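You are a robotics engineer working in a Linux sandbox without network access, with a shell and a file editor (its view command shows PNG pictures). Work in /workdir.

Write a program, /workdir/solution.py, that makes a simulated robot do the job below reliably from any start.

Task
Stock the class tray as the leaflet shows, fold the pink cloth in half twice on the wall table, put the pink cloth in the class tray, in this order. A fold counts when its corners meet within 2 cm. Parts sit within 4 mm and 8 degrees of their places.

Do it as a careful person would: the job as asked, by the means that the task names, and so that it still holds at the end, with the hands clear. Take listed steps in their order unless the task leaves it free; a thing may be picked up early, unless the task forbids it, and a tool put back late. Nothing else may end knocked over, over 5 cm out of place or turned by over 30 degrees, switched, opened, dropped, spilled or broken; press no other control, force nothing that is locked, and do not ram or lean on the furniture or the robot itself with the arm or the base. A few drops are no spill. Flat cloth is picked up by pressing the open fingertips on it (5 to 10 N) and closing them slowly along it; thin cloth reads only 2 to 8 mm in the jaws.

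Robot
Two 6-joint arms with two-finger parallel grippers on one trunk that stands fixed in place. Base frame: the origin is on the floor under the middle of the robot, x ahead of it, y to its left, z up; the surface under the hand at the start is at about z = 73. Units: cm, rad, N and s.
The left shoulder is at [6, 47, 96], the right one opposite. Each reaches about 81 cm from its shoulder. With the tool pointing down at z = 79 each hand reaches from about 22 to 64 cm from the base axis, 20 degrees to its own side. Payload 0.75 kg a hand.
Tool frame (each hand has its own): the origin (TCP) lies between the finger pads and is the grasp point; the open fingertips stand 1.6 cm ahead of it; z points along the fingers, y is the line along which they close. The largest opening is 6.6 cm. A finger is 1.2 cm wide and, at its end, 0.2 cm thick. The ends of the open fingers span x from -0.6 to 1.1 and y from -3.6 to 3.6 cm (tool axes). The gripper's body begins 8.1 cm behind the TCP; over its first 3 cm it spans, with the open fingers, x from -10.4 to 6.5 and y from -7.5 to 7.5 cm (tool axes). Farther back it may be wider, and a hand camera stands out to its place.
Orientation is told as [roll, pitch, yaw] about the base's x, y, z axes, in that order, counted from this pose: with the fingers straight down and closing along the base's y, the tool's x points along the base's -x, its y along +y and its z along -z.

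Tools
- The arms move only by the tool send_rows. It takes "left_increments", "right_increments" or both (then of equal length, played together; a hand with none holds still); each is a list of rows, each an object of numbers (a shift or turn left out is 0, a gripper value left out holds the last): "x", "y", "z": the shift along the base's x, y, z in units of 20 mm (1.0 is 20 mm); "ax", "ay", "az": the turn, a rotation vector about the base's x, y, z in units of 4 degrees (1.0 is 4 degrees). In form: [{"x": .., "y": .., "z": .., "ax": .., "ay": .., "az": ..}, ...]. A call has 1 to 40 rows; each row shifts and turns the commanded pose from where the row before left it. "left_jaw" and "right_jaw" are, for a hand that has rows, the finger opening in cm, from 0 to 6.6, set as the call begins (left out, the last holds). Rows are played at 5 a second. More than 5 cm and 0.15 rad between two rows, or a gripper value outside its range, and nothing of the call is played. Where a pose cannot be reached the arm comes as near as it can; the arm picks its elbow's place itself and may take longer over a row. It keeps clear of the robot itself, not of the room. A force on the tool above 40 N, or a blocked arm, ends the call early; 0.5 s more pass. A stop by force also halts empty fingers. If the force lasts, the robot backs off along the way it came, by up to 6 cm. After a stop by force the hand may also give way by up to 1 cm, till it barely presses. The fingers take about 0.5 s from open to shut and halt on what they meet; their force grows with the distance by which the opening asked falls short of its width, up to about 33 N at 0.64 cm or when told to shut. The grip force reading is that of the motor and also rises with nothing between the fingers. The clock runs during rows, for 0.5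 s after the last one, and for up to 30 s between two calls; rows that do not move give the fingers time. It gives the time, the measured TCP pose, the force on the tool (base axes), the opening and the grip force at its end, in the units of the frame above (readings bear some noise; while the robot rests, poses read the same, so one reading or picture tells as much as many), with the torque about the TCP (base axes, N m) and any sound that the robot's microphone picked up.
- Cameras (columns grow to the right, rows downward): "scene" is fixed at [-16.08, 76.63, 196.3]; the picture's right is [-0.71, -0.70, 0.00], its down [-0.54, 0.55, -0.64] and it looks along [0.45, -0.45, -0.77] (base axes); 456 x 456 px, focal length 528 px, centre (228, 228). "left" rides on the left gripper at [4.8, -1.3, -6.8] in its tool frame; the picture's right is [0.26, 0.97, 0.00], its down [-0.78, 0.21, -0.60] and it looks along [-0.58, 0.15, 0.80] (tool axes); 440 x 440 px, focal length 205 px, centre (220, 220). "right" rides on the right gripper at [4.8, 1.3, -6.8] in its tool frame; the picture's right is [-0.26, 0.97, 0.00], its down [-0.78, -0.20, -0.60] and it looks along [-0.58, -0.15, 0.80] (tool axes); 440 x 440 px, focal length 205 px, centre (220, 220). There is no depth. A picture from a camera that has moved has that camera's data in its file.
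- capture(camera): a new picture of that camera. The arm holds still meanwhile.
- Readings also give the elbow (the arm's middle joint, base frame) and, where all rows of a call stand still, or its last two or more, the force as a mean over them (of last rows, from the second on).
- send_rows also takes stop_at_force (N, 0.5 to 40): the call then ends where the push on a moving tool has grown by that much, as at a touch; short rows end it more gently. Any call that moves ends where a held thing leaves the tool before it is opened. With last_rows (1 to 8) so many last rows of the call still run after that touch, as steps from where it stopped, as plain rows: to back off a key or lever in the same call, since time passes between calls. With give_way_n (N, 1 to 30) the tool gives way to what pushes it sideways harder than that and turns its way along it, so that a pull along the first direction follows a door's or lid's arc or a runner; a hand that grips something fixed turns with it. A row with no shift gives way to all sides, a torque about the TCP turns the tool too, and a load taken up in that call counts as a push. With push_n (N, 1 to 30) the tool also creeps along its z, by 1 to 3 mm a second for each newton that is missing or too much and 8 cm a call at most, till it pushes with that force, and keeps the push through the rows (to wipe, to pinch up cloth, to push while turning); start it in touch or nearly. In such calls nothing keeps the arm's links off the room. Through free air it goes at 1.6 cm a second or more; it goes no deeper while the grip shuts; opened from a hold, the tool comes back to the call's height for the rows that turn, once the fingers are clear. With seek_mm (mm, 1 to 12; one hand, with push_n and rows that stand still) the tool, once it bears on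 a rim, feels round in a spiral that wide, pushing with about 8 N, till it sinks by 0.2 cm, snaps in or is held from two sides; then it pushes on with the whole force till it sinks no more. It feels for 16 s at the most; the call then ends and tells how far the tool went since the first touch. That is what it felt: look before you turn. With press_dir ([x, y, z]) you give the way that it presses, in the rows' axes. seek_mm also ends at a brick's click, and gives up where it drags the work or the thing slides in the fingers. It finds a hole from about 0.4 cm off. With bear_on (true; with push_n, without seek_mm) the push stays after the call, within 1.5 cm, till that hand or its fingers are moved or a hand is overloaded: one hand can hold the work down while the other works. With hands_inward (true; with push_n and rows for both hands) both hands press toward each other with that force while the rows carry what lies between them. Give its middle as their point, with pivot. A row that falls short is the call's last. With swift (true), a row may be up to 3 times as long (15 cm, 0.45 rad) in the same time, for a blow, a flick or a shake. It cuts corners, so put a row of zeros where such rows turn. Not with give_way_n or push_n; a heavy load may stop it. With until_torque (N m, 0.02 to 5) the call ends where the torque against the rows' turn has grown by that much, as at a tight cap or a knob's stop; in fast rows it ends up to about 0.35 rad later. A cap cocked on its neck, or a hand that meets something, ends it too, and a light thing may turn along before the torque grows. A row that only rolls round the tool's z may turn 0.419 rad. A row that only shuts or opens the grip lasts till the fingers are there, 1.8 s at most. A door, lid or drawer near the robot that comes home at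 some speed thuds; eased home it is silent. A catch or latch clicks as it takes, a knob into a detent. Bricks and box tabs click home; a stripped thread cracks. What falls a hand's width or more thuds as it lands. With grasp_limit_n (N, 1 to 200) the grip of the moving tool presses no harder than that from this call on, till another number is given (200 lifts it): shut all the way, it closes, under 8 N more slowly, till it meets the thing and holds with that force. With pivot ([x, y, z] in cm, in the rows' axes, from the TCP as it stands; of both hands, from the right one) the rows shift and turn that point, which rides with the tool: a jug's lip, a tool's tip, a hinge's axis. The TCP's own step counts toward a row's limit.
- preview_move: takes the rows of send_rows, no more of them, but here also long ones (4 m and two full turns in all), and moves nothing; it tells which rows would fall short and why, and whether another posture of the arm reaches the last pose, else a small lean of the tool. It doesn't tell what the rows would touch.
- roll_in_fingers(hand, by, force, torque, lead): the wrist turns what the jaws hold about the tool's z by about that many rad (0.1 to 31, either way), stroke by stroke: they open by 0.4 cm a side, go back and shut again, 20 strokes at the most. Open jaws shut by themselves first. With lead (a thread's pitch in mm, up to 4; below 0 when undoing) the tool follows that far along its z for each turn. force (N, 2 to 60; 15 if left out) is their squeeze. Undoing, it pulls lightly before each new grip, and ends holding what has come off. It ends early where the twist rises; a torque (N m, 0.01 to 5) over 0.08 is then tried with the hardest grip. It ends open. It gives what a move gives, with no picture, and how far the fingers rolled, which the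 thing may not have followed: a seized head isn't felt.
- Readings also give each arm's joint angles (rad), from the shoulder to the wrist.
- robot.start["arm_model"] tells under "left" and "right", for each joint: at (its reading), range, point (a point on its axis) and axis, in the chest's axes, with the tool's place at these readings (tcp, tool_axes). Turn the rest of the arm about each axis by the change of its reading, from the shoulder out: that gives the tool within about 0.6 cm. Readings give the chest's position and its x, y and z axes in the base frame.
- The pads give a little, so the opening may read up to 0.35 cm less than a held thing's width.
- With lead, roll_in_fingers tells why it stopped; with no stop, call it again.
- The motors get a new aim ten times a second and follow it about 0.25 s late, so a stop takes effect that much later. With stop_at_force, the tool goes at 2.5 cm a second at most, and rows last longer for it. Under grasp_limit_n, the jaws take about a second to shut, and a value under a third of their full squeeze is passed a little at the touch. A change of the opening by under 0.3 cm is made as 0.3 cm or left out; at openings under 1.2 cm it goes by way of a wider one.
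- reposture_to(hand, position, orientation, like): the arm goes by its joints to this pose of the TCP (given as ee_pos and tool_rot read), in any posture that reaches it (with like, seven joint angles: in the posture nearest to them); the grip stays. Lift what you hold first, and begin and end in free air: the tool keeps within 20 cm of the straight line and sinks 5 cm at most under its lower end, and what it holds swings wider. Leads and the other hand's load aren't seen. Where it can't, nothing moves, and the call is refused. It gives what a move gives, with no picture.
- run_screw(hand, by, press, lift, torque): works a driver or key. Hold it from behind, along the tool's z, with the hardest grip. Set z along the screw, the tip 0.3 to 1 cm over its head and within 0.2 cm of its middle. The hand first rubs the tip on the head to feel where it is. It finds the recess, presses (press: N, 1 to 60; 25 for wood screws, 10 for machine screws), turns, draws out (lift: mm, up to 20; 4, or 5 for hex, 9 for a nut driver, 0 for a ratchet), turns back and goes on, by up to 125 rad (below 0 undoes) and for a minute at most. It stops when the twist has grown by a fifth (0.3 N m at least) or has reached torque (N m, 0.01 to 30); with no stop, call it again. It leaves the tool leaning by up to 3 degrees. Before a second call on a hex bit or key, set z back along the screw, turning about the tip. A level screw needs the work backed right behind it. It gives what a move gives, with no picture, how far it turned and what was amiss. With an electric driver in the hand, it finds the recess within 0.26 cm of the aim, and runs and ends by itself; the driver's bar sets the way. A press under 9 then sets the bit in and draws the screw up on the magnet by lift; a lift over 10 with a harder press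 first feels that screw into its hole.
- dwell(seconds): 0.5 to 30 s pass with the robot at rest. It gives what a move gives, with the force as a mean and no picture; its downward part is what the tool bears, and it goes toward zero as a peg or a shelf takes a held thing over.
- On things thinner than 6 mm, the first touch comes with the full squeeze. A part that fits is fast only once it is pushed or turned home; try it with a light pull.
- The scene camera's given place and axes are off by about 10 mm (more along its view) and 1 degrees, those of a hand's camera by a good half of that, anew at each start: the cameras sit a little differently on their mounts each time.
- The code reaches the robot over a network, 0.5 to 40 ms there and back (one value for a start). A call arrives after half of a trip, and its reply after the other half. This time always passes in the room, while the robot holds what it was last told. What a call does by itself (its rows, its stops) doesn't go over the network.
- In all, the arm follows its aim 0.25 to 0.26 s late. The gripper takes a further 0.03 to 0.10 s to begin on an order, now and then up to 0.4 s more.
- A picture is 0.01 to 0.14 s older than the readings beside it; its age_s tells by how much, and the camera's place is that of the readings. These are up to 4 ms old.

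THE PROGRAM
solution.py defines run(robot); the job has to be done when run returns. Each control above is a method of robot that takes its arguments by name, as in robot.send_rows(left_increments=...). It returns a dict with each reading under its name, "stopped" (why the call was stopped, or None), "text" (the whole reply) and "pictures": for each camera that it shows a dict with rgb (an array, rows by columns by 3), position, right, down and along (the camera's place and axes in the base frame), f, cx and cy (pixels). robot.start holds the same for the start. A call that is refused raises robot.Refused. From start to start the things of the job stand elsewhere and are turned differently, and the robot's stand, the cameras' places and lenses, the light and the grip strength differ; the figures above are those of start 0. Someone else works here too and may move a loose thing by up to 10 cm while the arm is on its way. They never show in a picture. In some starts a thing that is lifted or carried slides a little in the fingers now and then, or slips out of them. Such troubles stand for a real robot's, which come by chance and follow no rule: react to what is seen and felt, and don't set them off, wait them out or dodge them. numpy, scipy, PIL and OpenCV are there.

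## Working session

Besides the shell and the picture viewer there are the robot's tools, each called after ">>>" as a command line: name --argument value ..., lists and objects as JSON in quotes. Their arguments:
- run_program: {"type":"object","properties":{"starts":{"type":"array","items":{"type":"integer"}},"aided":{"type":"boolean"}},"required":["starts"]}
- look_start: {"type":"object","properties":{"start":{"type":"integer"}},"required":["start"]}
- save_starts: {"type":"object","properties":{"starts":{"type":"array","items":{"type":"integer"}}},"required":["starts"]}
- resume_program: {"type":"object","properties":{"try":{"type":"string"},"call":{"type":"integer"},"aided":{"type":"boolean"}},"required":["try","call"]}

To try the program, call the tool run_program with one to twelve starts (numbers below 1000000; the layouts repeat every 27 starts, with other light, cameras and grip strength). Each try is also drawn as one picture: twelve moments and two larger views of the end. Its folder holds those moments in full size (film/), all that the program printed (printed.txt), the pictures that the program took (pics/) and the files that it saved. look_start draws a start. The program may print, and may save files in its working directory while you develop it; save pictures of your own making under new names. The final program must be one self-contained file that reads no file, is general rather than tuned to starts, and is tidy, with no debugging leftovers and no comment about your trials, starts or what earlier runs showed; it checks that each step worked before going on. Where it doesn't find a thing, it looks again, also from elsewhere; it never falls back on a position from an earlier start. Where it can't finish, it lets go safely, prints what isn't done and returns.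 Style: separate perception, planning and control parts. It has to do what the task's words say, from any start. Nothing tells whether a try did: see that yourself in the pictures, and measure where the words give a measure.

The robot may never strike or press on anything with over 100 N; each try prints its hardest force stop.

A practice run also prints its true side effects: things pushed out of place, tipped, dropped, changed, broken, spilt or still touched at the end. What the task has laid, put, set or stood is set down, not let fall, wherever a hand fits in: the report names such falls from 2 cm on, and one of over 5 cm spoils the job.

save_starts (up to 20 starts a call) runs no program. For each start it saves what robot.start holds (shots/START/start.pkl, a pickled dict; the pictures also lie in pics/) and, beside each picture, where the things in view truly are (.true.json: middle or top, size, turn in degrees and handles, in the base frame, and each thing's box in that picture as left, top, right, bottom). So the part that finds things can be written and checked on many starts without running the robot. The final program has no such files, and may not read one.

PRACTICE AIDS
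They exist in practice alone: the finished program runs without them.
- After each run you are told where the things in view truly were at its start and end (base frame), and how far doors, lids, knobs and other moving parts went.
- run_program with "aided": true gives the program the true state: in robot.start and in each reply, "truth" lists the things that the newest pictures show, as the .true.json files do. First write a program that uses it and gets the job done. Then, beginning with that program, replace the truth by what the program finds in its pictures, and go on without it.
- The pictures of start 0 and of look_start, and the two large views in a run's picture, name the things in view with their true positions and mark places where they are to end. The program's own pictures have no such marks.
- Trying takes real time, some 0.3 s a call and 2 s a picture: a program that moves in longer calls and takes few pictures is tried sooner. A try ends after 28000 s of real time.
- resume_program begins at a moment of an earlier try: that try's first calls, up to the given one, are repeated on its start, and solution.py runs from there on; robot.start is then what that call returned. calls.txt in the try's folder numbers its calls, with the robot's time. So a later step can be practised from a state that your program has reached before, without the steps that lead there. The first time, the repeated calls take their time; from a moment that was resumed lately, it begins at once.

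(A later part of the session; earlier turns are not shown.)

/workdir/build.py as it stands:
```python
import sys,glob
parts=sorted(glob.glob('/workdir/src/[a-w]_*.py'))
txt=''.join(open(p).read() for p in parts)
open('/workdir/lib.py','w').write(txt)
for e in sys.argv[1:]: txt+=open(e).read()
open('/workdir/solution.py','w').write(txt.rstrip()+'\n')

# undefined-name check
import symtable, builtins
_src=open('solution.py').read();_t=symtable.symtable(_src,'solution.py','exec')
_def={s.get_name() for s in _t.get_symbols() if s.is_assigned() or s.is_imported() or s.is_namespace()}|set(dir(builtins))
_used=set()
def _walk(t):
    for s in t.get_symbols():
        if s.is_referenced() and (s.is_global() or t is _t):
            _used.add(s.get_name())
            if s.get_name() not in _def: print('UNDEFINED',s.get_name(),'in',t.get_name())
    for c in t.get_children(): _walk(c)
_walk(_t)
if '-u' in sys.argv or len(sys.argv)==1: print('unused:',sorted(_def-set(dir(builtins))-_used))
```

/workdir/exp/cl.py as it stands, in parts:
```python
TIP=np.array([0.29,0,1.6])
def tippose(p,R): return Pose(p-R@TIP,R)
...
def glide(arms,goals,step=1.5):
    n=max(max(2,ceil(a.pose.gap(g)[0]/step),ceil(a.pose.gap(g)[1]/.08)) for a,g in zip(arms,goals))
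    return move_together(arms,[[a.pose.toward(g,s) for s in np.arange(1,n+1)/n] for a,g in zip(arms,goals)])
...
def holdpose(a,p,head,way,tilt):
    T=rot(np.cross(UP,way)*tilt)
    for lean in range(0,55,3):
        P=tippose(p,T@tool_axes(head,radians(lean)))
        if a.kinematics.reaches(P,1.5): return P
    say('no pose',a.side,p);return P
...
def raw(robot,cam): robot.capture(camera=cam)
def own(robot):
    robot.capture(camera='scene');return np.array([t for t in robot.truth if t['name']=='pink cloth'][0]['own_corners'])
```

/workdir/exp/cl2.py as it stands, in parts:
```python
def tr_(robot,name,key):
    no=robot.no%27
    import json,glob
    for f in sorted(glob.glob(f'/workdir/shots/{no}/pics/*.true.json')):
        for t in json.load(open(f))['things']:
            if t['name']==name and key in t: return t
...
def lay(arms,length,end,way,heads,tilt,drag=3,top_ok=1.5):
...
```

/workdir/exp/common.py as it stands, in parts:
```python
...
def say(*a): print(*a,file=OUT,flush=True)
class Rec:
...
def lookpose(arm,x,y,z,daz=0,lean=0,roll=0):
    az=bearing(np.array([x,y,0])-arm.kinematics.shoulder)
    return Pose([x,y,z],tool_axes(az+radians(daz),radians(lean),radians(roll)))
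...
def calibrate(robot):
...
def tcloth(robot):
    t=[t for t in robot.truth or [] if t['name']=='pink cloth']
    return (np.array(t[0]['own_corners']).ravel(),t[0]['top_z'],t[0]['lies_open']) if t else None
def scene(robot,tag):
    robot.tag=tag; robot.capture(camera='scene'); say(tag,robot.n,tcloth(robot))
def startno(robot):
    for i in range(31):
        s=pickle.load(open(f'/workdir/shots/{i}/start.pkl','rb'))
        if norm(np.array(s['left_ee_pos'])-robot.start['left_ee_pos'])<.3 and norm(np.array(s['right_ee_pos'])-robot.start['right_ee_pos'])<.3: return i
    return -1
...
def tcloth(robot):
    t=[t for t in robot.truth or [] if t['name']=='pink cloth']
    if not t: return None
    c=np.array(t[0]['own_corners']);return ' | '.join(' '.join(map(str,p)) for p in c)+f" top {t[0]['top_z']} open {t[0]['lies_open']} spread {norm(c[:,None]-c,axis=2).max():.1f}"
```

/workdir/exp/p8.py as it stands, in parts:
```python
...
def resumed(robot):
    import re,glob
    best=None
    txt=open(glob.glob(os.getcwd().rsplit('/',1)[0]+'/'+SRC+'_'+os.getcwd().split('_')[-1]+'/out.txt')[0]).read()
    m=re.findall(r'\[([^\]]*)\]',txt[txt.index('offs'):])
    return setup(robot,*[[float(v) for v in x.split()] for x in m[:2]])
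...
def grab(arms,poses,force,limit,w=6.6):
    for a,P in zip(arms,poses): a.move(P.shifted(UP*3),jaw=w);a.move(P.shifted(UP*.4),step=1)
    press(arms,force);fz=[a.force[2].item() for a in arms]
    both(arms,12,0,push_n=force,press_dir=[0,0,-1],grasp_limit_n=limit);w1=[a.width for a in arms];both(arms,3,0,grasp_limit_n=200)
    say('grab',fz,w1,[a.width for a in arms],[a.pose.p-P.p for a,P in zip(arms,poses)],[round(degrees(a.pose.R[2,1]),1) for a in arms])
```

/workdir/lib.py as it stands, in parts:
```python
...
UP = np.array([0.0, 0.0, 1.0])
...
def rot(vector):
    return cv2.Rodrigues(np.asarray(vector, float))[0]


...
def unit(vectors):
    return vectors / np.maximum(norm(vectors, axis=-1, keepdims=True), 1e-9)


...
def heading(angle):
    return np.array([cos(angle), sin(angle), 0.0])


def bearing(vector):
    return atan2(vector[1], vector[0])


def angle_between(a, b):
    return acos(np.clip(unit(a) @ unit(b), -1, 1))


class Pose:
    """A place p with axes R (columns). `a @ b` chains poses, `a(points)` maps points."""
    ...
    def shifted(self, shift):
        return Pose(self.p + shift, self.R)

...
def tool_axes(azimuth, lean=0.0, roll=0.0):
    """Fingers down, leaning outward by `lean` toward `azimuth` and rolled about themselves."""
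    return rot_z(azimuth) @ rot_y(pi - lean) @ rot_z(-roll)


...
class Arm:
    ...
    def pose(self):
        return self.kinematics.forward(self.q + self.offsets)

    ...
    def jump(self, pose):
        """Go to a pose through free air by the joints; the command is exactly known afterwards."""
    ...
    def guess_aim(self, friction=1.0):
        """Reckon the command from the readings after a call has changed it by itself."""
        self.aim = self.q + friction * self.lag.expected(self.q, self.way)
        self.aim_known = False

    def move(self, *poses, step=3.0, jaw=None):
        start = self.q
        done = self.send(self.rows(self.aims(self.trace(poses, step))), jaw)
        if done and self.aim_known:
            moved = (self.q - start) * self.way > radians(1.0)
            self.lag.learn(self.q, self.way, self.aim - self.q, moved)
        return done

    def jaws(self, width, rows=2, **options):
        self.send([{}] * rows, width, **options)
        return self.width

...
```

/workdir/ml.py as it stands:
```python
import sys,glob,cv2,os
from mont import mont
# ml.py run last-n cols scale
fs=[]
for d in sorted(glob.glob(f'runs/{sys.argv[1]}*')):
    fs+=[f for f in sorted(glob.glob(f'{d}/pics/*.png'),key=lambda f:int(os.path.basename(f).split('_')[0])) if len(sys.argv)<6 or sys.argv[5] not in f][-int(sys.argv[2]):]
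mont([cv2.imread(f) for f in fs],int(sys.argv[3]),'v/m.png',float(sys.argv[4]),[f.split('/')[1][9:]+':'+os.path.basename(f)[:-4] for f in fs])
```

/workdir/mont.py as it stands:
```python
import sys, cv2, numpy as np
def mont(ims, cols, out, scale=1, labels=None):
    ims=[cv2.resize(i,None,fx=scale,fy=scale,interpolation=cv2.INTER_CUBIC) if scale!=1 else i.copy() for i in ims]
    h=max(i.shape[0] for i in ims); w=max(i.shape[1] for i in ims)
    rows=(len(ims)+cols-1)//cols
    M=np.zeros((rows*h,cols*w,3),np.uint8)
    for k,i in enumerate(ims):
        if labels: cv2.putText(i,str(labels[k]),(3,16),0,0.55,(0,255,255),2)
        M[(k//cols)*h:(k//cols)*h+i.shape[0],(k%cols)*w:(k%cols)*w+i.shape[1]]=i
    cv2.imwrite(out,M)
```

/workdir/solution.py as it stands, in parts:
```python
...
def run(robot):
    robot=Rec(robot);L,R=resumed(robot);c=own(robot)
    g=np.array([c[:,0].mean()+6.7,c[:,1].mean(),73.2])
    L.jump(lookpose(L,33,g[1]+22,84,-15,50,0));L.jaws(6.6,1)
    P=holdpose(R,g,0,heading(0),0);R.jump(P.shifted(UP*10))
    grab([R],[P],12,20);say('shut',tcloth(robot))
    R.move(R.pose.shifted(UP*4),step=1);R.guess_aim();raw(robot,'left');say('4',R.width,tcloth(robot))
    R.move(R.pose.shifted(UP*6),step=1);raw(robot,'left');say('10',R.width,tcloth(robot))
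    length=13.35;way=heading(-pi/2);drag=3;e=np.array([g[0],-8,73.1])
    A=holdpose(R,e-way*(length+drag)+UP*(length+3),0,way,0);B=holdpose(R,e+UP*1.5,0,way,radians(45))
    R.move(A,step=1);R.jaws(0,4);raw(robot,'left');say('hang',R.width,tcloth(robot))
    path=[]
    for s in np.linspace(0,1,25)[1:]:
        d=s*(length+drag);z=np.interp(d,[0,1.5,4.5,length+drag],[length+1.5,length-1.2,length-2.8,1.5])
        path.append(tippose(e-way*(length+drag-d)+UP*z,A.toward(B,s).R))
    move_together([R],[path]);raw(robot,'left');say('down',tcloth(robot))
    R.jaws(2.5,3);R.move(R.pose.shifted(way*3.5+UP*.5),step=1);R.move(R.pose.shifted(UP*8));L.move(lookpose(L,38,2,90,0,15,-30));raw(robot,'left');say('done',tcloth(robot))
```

```bash
cd /workdir; for d in runs/02[34]*; do cat $d/out.txt | cut -c1-150; done; python ml.py '02[34]' 5 5 0.75 scene
```

```text
grab [15.0] [0.25] [0.25] [array([ 0.64,  0.46, -0.12])] [0.3]
shut 35.8 18.8 73.1 | 36.6 -14.4 73.2 | 37.5 -14.7 73.1 | 36.5 18.0 73.1 top 75.2 open 0.48 spread 33.5
4 0.25 35.5 15.6 73.1 | 35.5 -10.4 73.2 | 36.3 -10.9 73.1 | 36.3 15.3 73.1 top 77.3 open 0.4 spread 26.5
10 0.25 35.5 12.1 73.1 | 35.5 -7.1 73.2 | 36.3 -7.6 73.1 | 36.3 11.8 73.1 top 82.8 open 0.31 spread 19.7
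no pose right [43.3   8.35 89.45]
hang 0.25 43.4 8.5 74.6 | 45.2 5.7 75.7 | 40.9 7.6 74.8 | 44.0 8.0 75.3 top 93.2 open 0.11 spread 4.8
down 38.3 4.9 73.1 | 43.4 0.4 73.1 | 36.9 3.8 73.1 | 39.7 4.2 73.1 top 80.6 open 0.17 spread 7.3
done 38.1 4.8 73.1 | 43.4 0.4 73.1 | 37.0 3.8 73.1 | 39.6 4.3 73.1 top 78.8 open 0.19 spread 7.2
grab [14.7] [0.22] [0.22] [array([0.53, 1.  , 0.14])] [0.4]
shut 35.9 18.9 73.1 | 37.2 -14.8 73.2 | 37.8 -14.4 73.1 | 36.4 18.3 73.1 top 75.2 open 0.48 spread 33.7
4 0.22 36.3 17.0 73.1 | 38.0 -11.4 73.2 | 38.8 -12.7 73.1 | 36.7 16.5 73.1 top 76.7 open 0.42 spread 29.8
10 0.22 36.0 12.8 73.1 | 37.7 -7.5 73.2 | 38.7 -9.5 73.1 | 36.5 12.4 73.1 top 82.9 open 0.32 spread 22.5
no pose right [43.52  8.35 89.45]
hang 0.22 45.8 6.8 74.1 | 44.1 3.7 75.2 | 47.5 4.5 73.1 | 45.8 6.1 74.9 top 92.6 open 0.11 spread 4.1
down 41.1 4.8 73.1 | 48.7 -3.7 73.2 | 50.3 0.0 73.1 | 41.9 1.9 73.1 top 79.1 open 0.19 spread 11.4
done 40.9 4.8 73.1 | 48.6 -3.8 73.2 | 50.3 -0.1 73.1 | 41.9 1.8 73.0 top 77.6 open 0.2 spread 11.5
```

View /workdir/v/m.png

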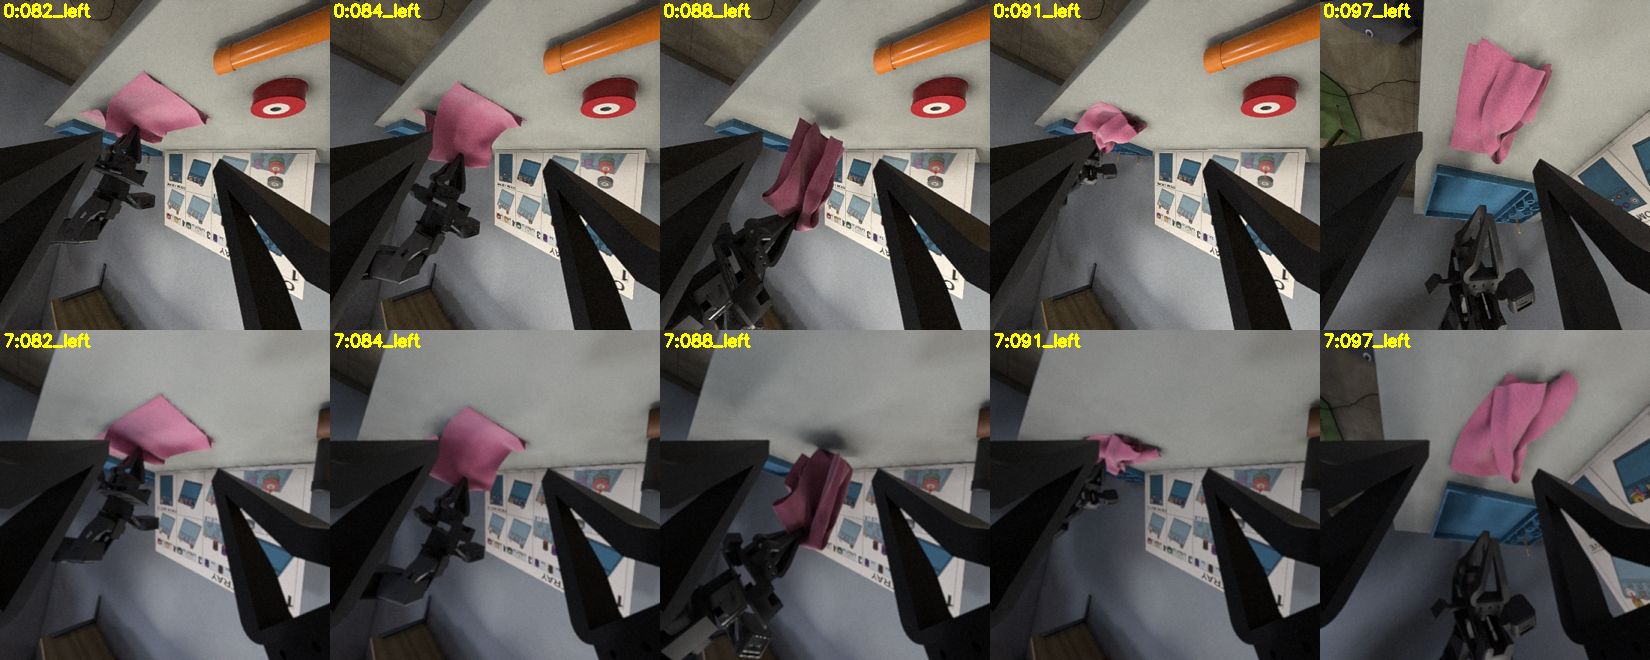

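```bash
cd /workdir; cat > exp/p9.py <<'E'
SRC='022'
def run(robot):
    robot=Rec(robot);L,R=resumed(robot);c=own(robot)
    g=np.array([c[:,0].mean()+6.7,c[:,1].mean(),73.2])
    L.jump(lookpose(L,31,g[1]+20,90,-15,40,0));L.jaws(6.6,1)
    P=holdpose(R,g,0,heading(0),0);R.jump(P.shifted(UP*10))
    grab([R],[P],12,20);way=heading(-pi/2)
    def Q(y,z,t): return tippose(np.array([g[0],g[1]+y,73+z]),rot(np.cross(UP,way)*-radians(t))@tool_axes(0,radians(5)))
    R.move(R.pose.shifted(UP*2),step=1);R.guess_aim()
    R.move(Q(3,6,20),Q(6,9.5,30),step=1);raw(robot,'left');say('left',R.width,R.pose(TIP),R.pose.R[:,2],tcloth(robot))
    R.move(Q(2,11.3,20),Q(-2,12.3,15),step=1);raw(robot,'left');say('up',tcloth(robot))
    R.move(Q(-5.5,11.8,20),step=1);raw(robot,'left');say('past',tcloth(robot))
    R.move(Q(-9,9.5,30),step=1);raw(robot,'left');say('mid',tcloth(robot))
    R.move(Q(-12.5,5.5,40),Q(-15,1.5,45),step=1);say('down',R.width)
    R.jaws(2.5,3);R.move(R.pose.shifted(way*2+UP*2.5),step=1);R.move(R.pose.shifted(UP*8));L.move(lookpose(L,38,2,90,0,15,-30));raw(robot,'left');say('done',tcloth(robot))
E
python build.py exp/common.py exp/cl.py exp/cl2.py exp/p8.py exp/p9.py; python -c "
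from lib import *
print((rot(np.cross(UP,heading(-pi/2))*-radians(30))@tool_axes(0))[:,2])"
```

```text
[ 1.53080850e-16 -5.00000000e-01 -8.66025404e-01]
```

```bash
cd /workdir; sed -i 's/way)\*-radians(t)/way)*radians(t)/' exp/p9.py; python - <<'E'
from lib import *
print((rot(np.cross(UP,heading(-pi/2))*radians(30))@tool_axes(0))[:,2])
E
python build.py exp/common.py exp/cl.py exp/cl2.py exp/p8.py exp/p9.py
```

```text
[ 9.18485099e-17  5.00000000e-01 -8.66025404e-01]
```

>>> resume_program --try "022_start0" --call 53 --aided true

```text
start 0: the program ran to its end; ended at 122 s after 26 calls; force stops 0; side effects: none; picture: runs/025_start0/film.png
truly, at the start (base frame, cm): class tray middle [53.4, -29.7, 76.4], turned -93.0 degrees; ribbon spool middle [43.7, 37.9, 74.5], turned 152.0 degrees; ribbon spool middle [48.1, 51.1, 74.2], turned -62.0 degrees; ribbon spool middle [45.3, 25.8, 73.9], turned 90.0 degrees; ribbon spool middle [36.4, 48.5, 74.4], turned -161.0 degrees; ribbon spool middle [73.2, 49.2, 73.9], turned -35.0 degrees; stamen tube middle [35.3, 34.2, 76.4], turned -33.0 degrees; stamen tube middle [38.0, 26.5, 73.9], turned 175.0 degrees; stamen tube middle [51.9, 33.8, 77.0], turned -110.0 degrees; stamen tube middle [72.5, 34.0, 76.4], turned -66.0 degrees; tint pot middle [57.7, 36.3, 75.7], turned -70.0 degrees; tint pot middle [59.5, 43.9, 75.7], turned 123.0 degrees; pink cloth middle [49.1, 2.8, 73.1], its own corners [[35.4, 19.5, 73.1], [35.0, -13.7, 73.1], [62.6, -13.5, 73.1], [63.2, 18.7, 73.1]], 98% lying open; wall table top [56.0, 5.0, 73.0], turned -90.0 degrees; class tray top [47.6, -29.4, 73.5], turned -93.0 degrees
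truly, at the end (base frame, cm): class tray middle [53.3, -30.0, 76.4], turned -92.0 degrees; ribbon spool middle [43.7, 37.9, 74.5], turned 152.0 degrees; ribbon spool middle [48.1, 51.1, 74.2], turned -62.0 degrees; ribbon spool middle [45.3, 25.8, 73.9], turned 90.0 degrees; ribbon spool middle [36.4, 48.5, 74.4], turned -161.0 degrees; ribbon spool middle [73.2, 49.2, 73.9], turned -35.0 degrees; stamen tube middle [35.3, 34.2, 76.4], turned -33.0 degrees; stamen tube middle [38.0, 26.5, 73.9], turned 175.0 degrees; stamen tube middle [51.9, 33.8, 77.0], turned -110.0 degrees; stamen tube middle [72.5, 34.0, 76.4], turned -66.0 degrees; tint pot middle [57.7, 36.3, 75.7], turned -70.0 degrees; tint pot middle [59.5, 43.9, 75.7], turned 123.0 degrees; pink cloth middle [42.1, -7.2, 73.6], its own corners [[34.2, 0.1, 73.1], [34.5, -6.8, 73.1], [34.9, -6.2, 73.1], [36.5, 1.6, 73.2]], 27% lying open; wall table top [56.0, 5.0, 73.0], turned -90.0 degrees; class tray top [47.6, -29.8, 73.5], turned -92.0 degrees; leaflet middle [72.6, 7.3, 87.7], turned -88.0 degrees
```

>>> resume_program --try "022_start4" --call 53 --aided true

```text
start 4: the program ran to its end; ended at 122 s after 26 calls; force stops 0; side effects: none; picture: runs/026_start4/film.png
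truly, at the start (base frame, cm): class tray middle [55.1, -29.8, 76.4], turned -89.0 degrees; ribbon spool middle [72.6, 33.5, 73.9], turned -86.0 degrees; ribbon spool middle [46.5, 51.0, 74.2], turned -174.0 degrees; ribbon spool middle [37.5, 48.3, 74.5], turned 25.0 degrees; ribbon spool middle [55.9, 44.5, 74.5], turned 57.0 degrees; ribbon spool middle [55.8, 30.5, 74.5], turned 140.0 degrees; stamen tube middle [56.1, 36.4, 77.0], turned -92.0 degrees; stamen tube middle [64.4, 52.2, 76.4], turned 81.0 degrees; stamen tube middle [33.4, 34.4, 76.4], turned 56.0 degrees; stamen tube middle [57.7, 52.2, 76.4], turned 152.0 degrees; tint pot middle [73.7, 43.4, 75.1], turned -152.0 degrees; tint pot middle [72.5, 52.7, 75.1], turned -40.0 degrees; pink cloth middle [48.2, 8.0, 73.1], its own corners [[34.5, 24.7, 73.1], [34.1, -8.5, 73.1], [61.8, -8.3, 73.1], [62.3, 23.9, 73.1]], 98% lying open; wall table top [56.0, 5.0, 73.0], turned -90.0 degrees; class tray top [49.4, -29.9, 73.5], turned -89.0 degrees
truly, at the end (base frame, cm): class tray middle [55.7, -29.8, 76.4], turned -89.0 degrees; ribbon spool middle [72.6, 33.5, 73.9], turned -86.0 degrees; ribbon spool middle [46.5, 51.0, 74.2], turned -174.0 degrees; ribbon spool middle [37.5, 48.3, 74.5], turned 25.0 degrees; ribbon spool middle [55.9, 44.5, 74.5], turned 57.0 degrees; ribbon spool middle [55.8, 30.5, 74.5], turned 140.0 degrees; stamen tube middle [56.1, 36.4, 77.0], turned -92.0 degrees; stamen tube middle [64.4, 52.2, 76.4], turned 81.0 degrees; stamen tube middle [33.4, 34.4, 76.4], turned 56.0 degrees; stamen tube middle [57.7, 52.2, 76.4], turned 152.0 degrees; tint pot middle [73.7, 43.4, 75.1], turned -152.0 degrees; tint pot middle [72.5, 52.7, 75.1], turned -40.0 degrees; pink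 cloth middle [45.4, -7.5, 73.8], its own corners [[39.3, 2.4, 73.1], [41.7, -5.4, 73.1], [42.7, -5.2, 73.1], [40.5, 2.2, 73.1]], 27% lying open; wall table top [56.0, 5.0, 73.0], turned -90.0 degrees; class tray top [50.0, -29.9, 73.5], turned -89.0 degrees; leaflet middle [72.5, 6.7, 87.7], turned -91.0 degrees
```

```bash
cd /workdir; for d in runs/02[56]*; do cat $d/out.txt | cut -c1-170; done; python ml.py '02[56]' 5 5 0.75 scene
```

```text
grab [15.5] [0.22] [0.22] [array([ 0.62,  0.54, -0.13])] [0.3]
left 0.22 [43.38  7.92 81.41] [ 0.09  0.49 -0.87] 34.3 16.0 73.1 | 34.0 0.6 73.2 | 34.8 0.2 73.1 | 36.5 17.2 73.2 top 83.9 open 0.28 spread 17.1
up 33.8 3.8 73.1 | 34.1 -2.9 73.1 | 34.6 -2.5 73.1 | 35.6 5.8 73.1 top 87.1 open 0.17 spread 8.8
past 33.7 1.3 73.1 | 34.1 -5.1 73.1 | 34.7 -4.7 73.1 | 35.6 3.4 73.1 top 86.6 open 0.17 spread 8.6
mid 33.7 1.1 73.1 | 34.3 -5.8 73.1 | 34.8 -5.4 73.1 | 35.7 3.0 73.2 top 84.0 open 0.21 spread 8.9
down 0.22
done 34.2 0.1 73.1 | 34.5 -6.8 73.1 | 34.9 -6.2 73.1 | 36.5 1.6 73.2 top 75.4 open 0.27 spread 8.6
grab [14.8] [0.86] [0.86] [array([0.47, 0.51, 0.15])] [0.4]
left 0.82 [44.39  7.04 81.51] [ 0.08  0.49 -0.87] 38.3 16.7 73.1 | 40.9 -3.0 73.3 | 41.9 -2.9 73.1 | 39.0 16.2 73.1 top 84.5 open 0.27 spread 19.9
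up 38.3 7.0 73.1 | 40.9 -2.6 73.3 | 42.0 -2.7 73.1 | 39.5 6.9 73.1 top 87.6 open 0.17 spread 10.4
past 38.7 4.6 73.1 | 41.4 -3.9 73.3 | 42.5 -4.1 73.1 | 39.9 4.6 73.1 top 87.3 open 0.18 spread 9.5
mid 38.7 3.8 73.1 | 41.7 -4.9 73.3 | 42.7 -4.9 73.1 | 40.0 3.8 73.1 top 84.8 open 0.21 spread 9.6
down 0.82
done 39.3 2.4 73.1 | 41.7 -5.4 73.1 | 42.7 -5.2 73.1 | 40.5 2.2 73.1 top 76.2 open 0.27 spread 8.3
```

View /workdir/v/m.png

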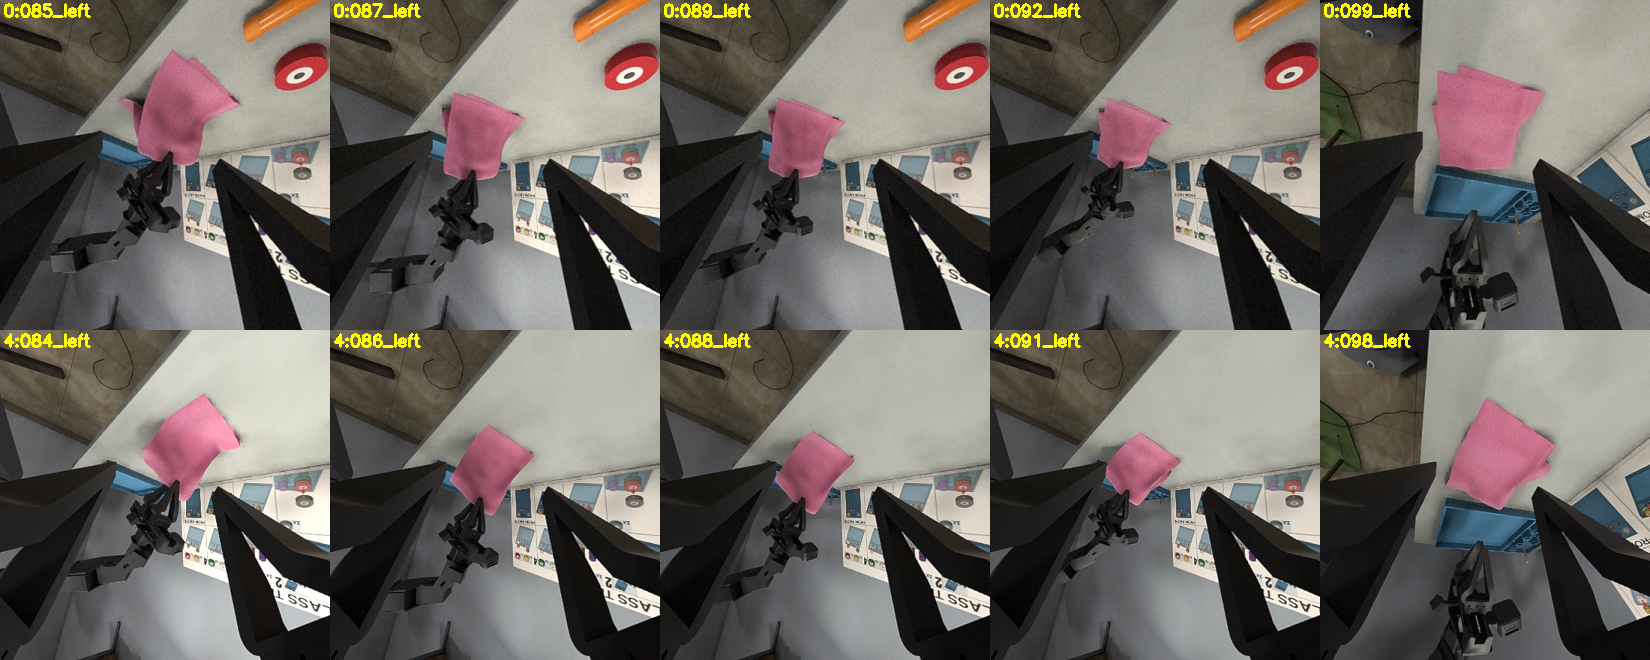

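```bash
cd /workdir; python - <<'E'
s=open('exp/p9.py').read()
i=s.index("    R.move(R.pose.shifted(UP*2),step=1)")
s=s[:i]+'''    R.move(R.pose.shifted(UP*4),step=1);R.guess_aim()
    R.move(Q(3,6,15),Q(6,9.5,25),step=1);R.guess_aim();say('left',R.width,R.pose(TIP))
    R.move(Q(3,12,20),Q(0,13.3,15),step=1);raw(robot,'left');say('up',R.pose(TIP),tcloth(robot))
    R.move(Q(-2,14,15),step=1);raw(robot,'left');say('top',R.pose(TIP),tcloth(robot))
    R.move(Q(-5.5,13.3,20),step=1);raw(robot,'left');say('past',R.pose(TIP),tcloth(robot))
    R.move(Q(-9,11,30),step=1);raw(robot,'left');say('mid',tcloth(robot))
    R.move(Q(-12.5,6.5,40),Q(-15,1.5,45),step=1);say('down',R.width)
    R.jaws(2.5,3);R.move(R.pose.shifted(way*2+UP*2.5),step=1);R.move(R.pose.shifted(UP*8));L.move(lookpose(L,38,2,90,0,15,-30));raw(robot,'left');say('done',tcloth(robot))
'''
open('exp/p9.py','w').write(s)
E
python build.py exp/common.py exp/cl.py exp/cl2.py exp/p8.py exp/p9.py
```

```text
(no output)
```

>>> resume_program --try "022_start0" --call 53 --aided true

```text
start 0: the program ran to its end; ended at 123 s after 27 calls; force stops 0; side effects: none; picture: runs/027_start0/film.png
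truly, at the start (base frame, cm): class tray middle [53.4, -29.7, 76.4], turned -93.0 degrees; ribbon spool middle [43.7, 37.9, 74.5], turned 152.0 degrees; ribbon spool middle [48.1, 51.1, 74.2], turned -62.0 degrees; ribbon spool middle [45.3, 25.8, 73.9], turned 90.0 degrees; ribbon spool middle [36.4, 48.5, 74.4], turned -161.0 degrees; ribbon spool middle [73.2, 49.2, 73.9], turned -35.0 degrees; stamen tube middle [35.3, 34.2, 76.4], turned -33.0 degrees; stamen tube middle [38.0, 26.5, 73.9], turned 175.0 degrees; stamen tube middle [51.9, 33.8, 77.0], turned -110.0 degrees; stamen tube middle [72.5, 34.0, 76.4], turned -66.0 degrees; tint pot middle [57.7, 36.3, 75.7], turned -70.0 degrees; tint pot middle [59.5, 43.9, 75.7], turned 123.0 degrees; pink cloth middle [49.1, 2.8, 73.1], its own corners [[35.4, 19.5, 73.1], [35.0, -13.7, 73.1], [62.6, -13.5, 73.1], [63.2, 18.7, 73.1]], 98% lying open; wall table top [56.0, 5.0, 73.0], turned -90.0 degrees; class tray top [47.6, -29.4, 73.5], turned -93.0 degrees
truly, at the end (base frame, cm): class tray middle [53.3, -29.9, 76.4], turned -92.0 degrees; ribbon spool middle [43.7, 37.9, 74.5], turned 152.0 degrees; ribbon spool middle [48.1, 51.1, 74.2], turned -62.0 degrees; ribbon spool middle [45.3, 25.8, 73.9], turned 90.0 degrees; ribbon spool middle [36.4, 48.5, 74.4], turned -161.0 degrees; ribbon spool middle [73.2, 49.2, 73.9], turned -35.0 degrees; stamen tube middle [35.3, 34.2, 76.4], turned -33.0 degrees; stamen tube middle [38.0, 26.5, 73.9], turned 175.0 degrees; stamen tube middle [51.9, 33.8, 77.0], turned -110.0 degrees; stamen tube middle [72.5, 34.0, 76.4], turned -66.0 degrees; tint pot middle [57.7, 36.3, 75.7], turned -70.0 degrees; tint pot middle [59.5, 43.9, 75.7], turned 123.0 degrees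; pink cloth middle [42.3, -7.6, 74.0], its own corners [[33.7, -0.5, 73.1], [38.5, -6.2, 73.1], [34.8, -4.2, 73.1], [35.8, 0.7, 73.2]], 25% lying open; wall table top [56.0, 5.0, 73.0], turned -90.0 degrees; class tray top [47.6, -29.6, 73.5], turned -92.0 degrees; leaflet middle [72.6, 7.3, 87.7], turned -88.0 degrees
```

>>> resume_program --try "022_start4" --call 53 --aided true

```text
start 4: the program ran to its end; ended at 123 s after 27 calls; force stops 0; side effects: none; picture: runs/028_start4/film.png
truly, at the start (base frame, cm): class tray middle [55.1, -29.8, 76.4], turned -89.0 degrees; ribbon spool middle [72.6, 33.5, 73.9], turned -86.0 degrees; ribbon spool middle [46.5, 51.0, 74.2], turned -174.0 degrees; ribbon spool middle [37.5, 48.3, 74.5], turned 25.0 degrees; ribbon spool middle [55.9, 44.5, 74.5], turned 57.0 degrees; ribbon spool middle [55.8, 30.5, 74.5], turned 140.0 degrees; stamen tube middle [56.1, 36.4, 77.0], turned -92.0 degrees; stamen tube middle [64.4, 52.2, 76.4], turned 81.0 degrees; stamen tube middle [33.4, 34.4, 76.4], turned 56.0 degrees; stamen tube middle [57.7, 52.2, 76.4], turned 152.0 degrees; tint pot middle [73.7, 43.4, 75.1], turned -152.0 degrees; tint pot middle [72.5, 52.7, 75.1], turned -40.0 degrees; pink cloth middle [48.2, 8.0, 73.1], its own corners [[34.5, 24.7, 73.1], [34.1, -8.5, 73.1], [61.8, -8.3, 73.1], [62.3, 23.9, 73.1]], 98% lying open; wall table top [56.0, 5.0, 73.0], turned -90.0 degrees; class tray top [49.4, -29.9, 73.5], turned -89.0 degrees
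truly, at the end (base frame, cm): class tray middle [55.7, -29.8, 76.4], turned -89.0 degrees; ribbon spool middle [72.6, 33.5, 73.9], turned -86.0 degrees; ribbon spool middle [46.5, 51.0, 74.2], turned -174.0 degrees; ribbon spool middle [37.5, 48.3, 74.5], turned 25.0 degrees; ribbon spool middle [55.9, 44.5, 74.5], turned 57.0 degrees; ribbon spool middle [55.8, 30.5, 74.5], turned 140.0 degrees; stamen tube middle [56.1, 36.4, 77.0], turned -92.0 degrees; stamen tube middle [64.4, 52.2, 76.4], turned 81.0 degrees; stamen tube middle [33.4, 34.4, 76.4], turned 56.0 degrees; stamen tube middle [57.7, 52.2, 76.4], turned 152.0 degrees; tint pot middle [73.7, 43.4, 75.1], turned -152.0 degrees; tint pot middle [72.5, 52.7, 75.1], turned -40.0 degrees; pink cloth middle [45.9, -7.1, 74.0], its own corners [[39.6, 2.9, 73.1], [43.7, -4.9, 73.2], [43.9, -4.9, 73.1], [42.7, 3.8, 73.1]], 28% lying open; wall table top [56.0, 5.0, 73.0], turned -90.0 degrees; class tray top [49.9, -29.9, 73.5], turned -89.0 degrees; leaflet middle [72.5, 6.7, 87.7], turned -91.0 degrees
```

```bash
cd /workdir; for d in runs/02[78]*; do cat $d/out.txt | cut -c1-170; done; python ml.py '02[78]' 5 5 0.75 scene
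```

```text
grab [15.5] [0.22] [0.22] [array([ 0.62,  0.54, -0.13])] [0.3]
left 0.22 [43.75  8.41 82.91]
up [43.28  1.89 86.5 ] 35.0 1.6 73.5 | 38.1 -3.3 73.3 | 35.2 -1.5 74.3 | 36.0 4.4 73.1 top 89.3 open 0.12 spread 8.0
top [43.27  0.18 87.2 ] 35.2 -0.6 74.1 | 38.0 -4.9 73.9 | 35.2 -3.1 75.0 | 36.1 1.6 73.1 top 90.0 open 0.1 spread 6.8
past [43.4  -3.28 86.64] 35.4 -3.2 73.4 | 38.9 -7.2 73.1 | 37.3 -6.5 73.7 | 36.1 -0.7 73.1 top 89.3 open 0.12 spread 7.1
mid 34.7 -2.9 73.1 | 38.6 -7.1 73.1 | 36.2 -5.7 73.1 | 36.0 -0.5 73.1 top 86.9 open 0.16 spread 7.1
down 0.22
done 33.7 -0.5 73.1 | 38.5 -6.2 73.1 | 34.8 -4.2 73.1 | 35.8 0.7 73.2 top 77.3 open 0.25 spread 7.5
grab [14.8] [0.86] [0.86] [array([0.47, 0.51, 0.15])] [0.4]
left 0.82 [44.5   7.12 82.09]
up [44.11  0.86 86.07] 38.6 6.7 73.1 | 41.1 -1.6 73.1 | 42.1 -1.9 73.1 | 40.2 6.8 73.1 top 89.0 open 0.15 spread 9.3
top [44.32 -0.81 86.85] 39.1 4.5 73.1 | 42.1 -2.1 73.1 | 42.3 -2.2 73.1 | 41.1 5.2 73.1 top 89.5 open 0.14 spread 7.5
past [44.4  -4.22 86.02] 39.1 2.4 73.1 | 43.0 -3.7 73.2 | 43.1 -3.7 73.1 | 41.6 4.1 73.1 top 88.6 open 0.15 spread 7.9
mid 39.1 1.9 73.1 | 43.6 -4.7 73.3 | 43.8 -4.7 73.1 | 41.8 3.5 73.1 top 86.3 open 0.19 spread 8.4
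down 0.74
done 39.6 2.9 73.1 | 43.7 -4.9 73.2 | 43.9 -4.9 73.1 | 42.7 3.8 73.1 top 76.6 open 0.28 spread 8.9
```

View /workdir/v/m.png

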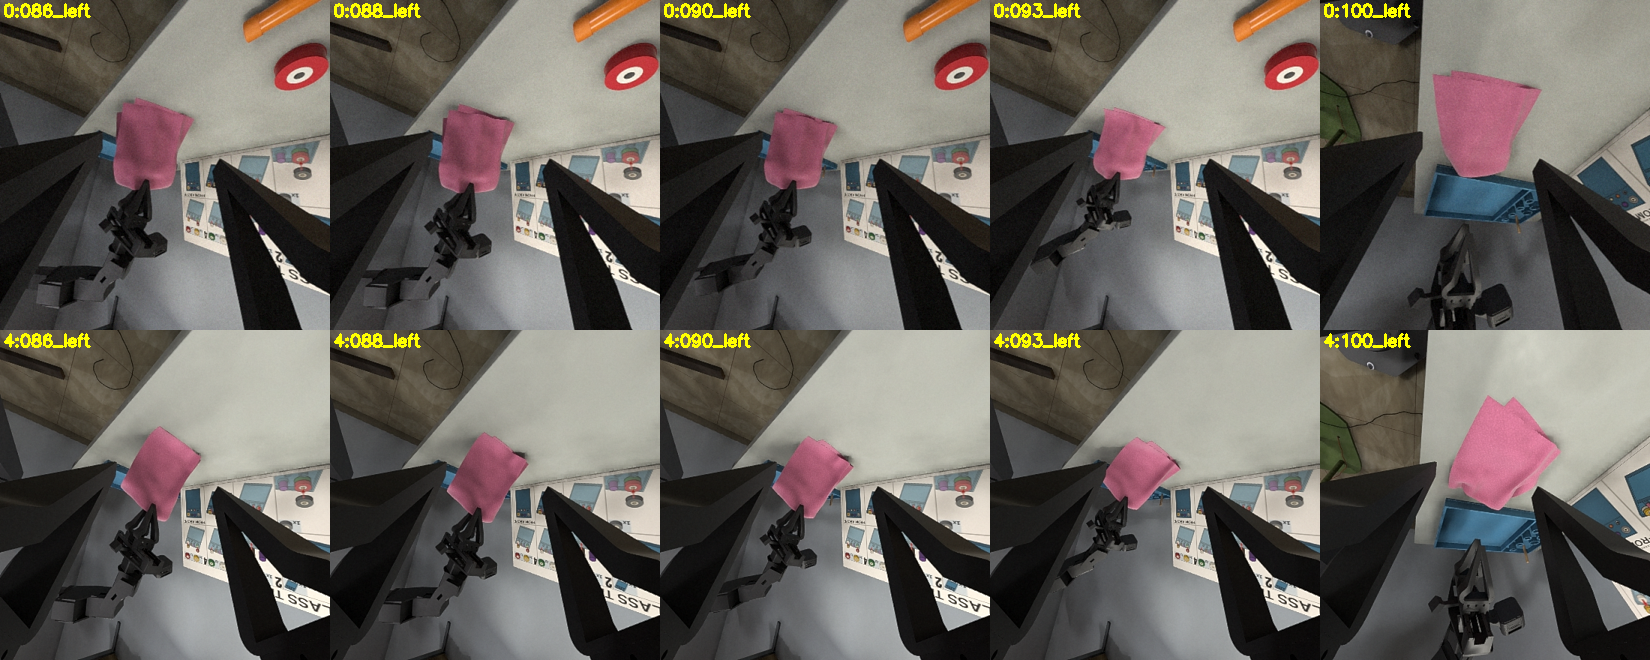

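```bash
cd /workdir; cat > exp/p10.py <<'E'
def run(robot):
    robot=Rec(robot);robot.no=no=startno(robot);say(no)
    L,R,c=calibrate(robot);arms=(L,R)
    NL,NR,FR,FL=c;yaw=bearing(FL+FR-NL-NR);ex=heading(yaw);ey=np.cross(UP,ex)
    poses=[]
    for a,s in((L,1),(R,-1)):
        g=((NL+FL)/2 if s>0 else (NR+FR)/2)-s*ey*2.5
        P=holdpose(a,g,yaw-s*pi/2,ex,0)
        a.move(P.shifted(UP*10));poses.append(P)
    grab(arms,poses,8,20);glide(arms,[a.pose.shifted(UP*4) for a in arms],1)
    for a in arms:a.guess_aim()
    tt=tr_(robot,'class tray','centre');rim=tt['centre'][1]+11.5
    psi=radians(-20);ex=heading(psi);ey=np.cross(UP,ex);span=norm((L.pose(TIP)-R.pose(TIP))[:2])-.2
    g=np.array([42.5,max(-10,rim+8.5),73.1]);mid=g+ey*12.65+ex*(10.85-6.9)
    lay(arms,10.85,[mid+ey*span/2,mid-ey*span/2],ex,[psi-pi/2,psi+pi/2],radians(40))
    page(robot,L,R,{0:.7,1:-.5,4:1.2,7:.7}.get(no,.7))
def page(robot,L,R,tab):
    c=own(robot);ey=unit((c[0]+c[3]-c[1]-c[2])*[1,1,0]);ex=np.cross(ey,UP);psi=bearing(ex)
    end=c[1:3].mean(0);end=end+ey*((c[1:3]-end)@ey).max()
    g=end+ex*6.5+ey*(3.3+tab);g[2]=73.2
    R.jump(lookpose(R,g[0]-8,g[1]-15,84,-15,40,0));R.jaws(6.6,1)
    P=holdpose(L,g,psi,ex,0);L.jump(P.shifted(UP*8));say('lean',degrees(angle_between(P.R[:,2],-UP)))
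    grab([L],[P],12,20)
    L.move(L.pose.shifted(UP*4),step=1);L.guess_aim();raw(robot,'right');say('4',L.width,tcloth(robot))
    left=(c[0]+c[3])/2;reach=(left-g)@ey-6.6-tab;side=(L.pose(TIP)-g)@ex
    def Q(d,z,t,lean):
        return tippose(g+ey*d+ex*side+UP*(z-.2),rot(-ex*radians(t))@tool_axes(psi,radians(lean)))
    l0=degrees(angle_between(P.R[:,2],-UP))
    L.move(Q(2,6,10,l0*.8),Q(6,8.5,20,l0*.5),step=1);L.guess_aim();raw(robot,'right');say('up',L.width,tcloth(robot))
    L.move(Q(11,9,35,l0*.3),Q(16,7.5,45,10),step=1);raw(robot,'right');c=own(robot);say('over',tcloth(robot));left=(c[0]+c[3])/2;reach=(left-g)@ey-6.6-tab
    L.move(Q(reach-2,4.5,48,5),Q(reach,1.8,48,5),step=1);R.move(lookpose(R,g[0]-4,g[1]+2,88,-5,35,0));raw(robot,'right');say('down',tcloth(robot))
    tip=L.pose(TIP);T=L.pose.R
    for w in (1.5,3,5):L.move(Pose(tip-T@[0.29,w/2,1.6],T),jaw=w,step=1)
    raw(robot,'right');say('open',tcloth(robot))
    L.move(L.pose.shifted(ey*7+UP*.2),step=1);L.move(L.pose.shifted(ey*2+UP*8));raw(robot,'right');scene(robot,'done')
E
python build.py exp/common.py exp/cl.py exp/cl2.py exp/p8.py exp/p10.py; python -c "
from lib import *
print((rot(-heading(0)*radians(30))@tool_axes(0)))"
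```

```text
UNDEFINED SRC in resumed
[[-1.00000000e+00  0.00000000e+00  1.22464680e-16]
 [-6.12323400e-17  8.66025404e-01 -5.00000000e-01]
 [-1.06057524e-16 -5.00000000e-01 -8.66025404e-01]]
```

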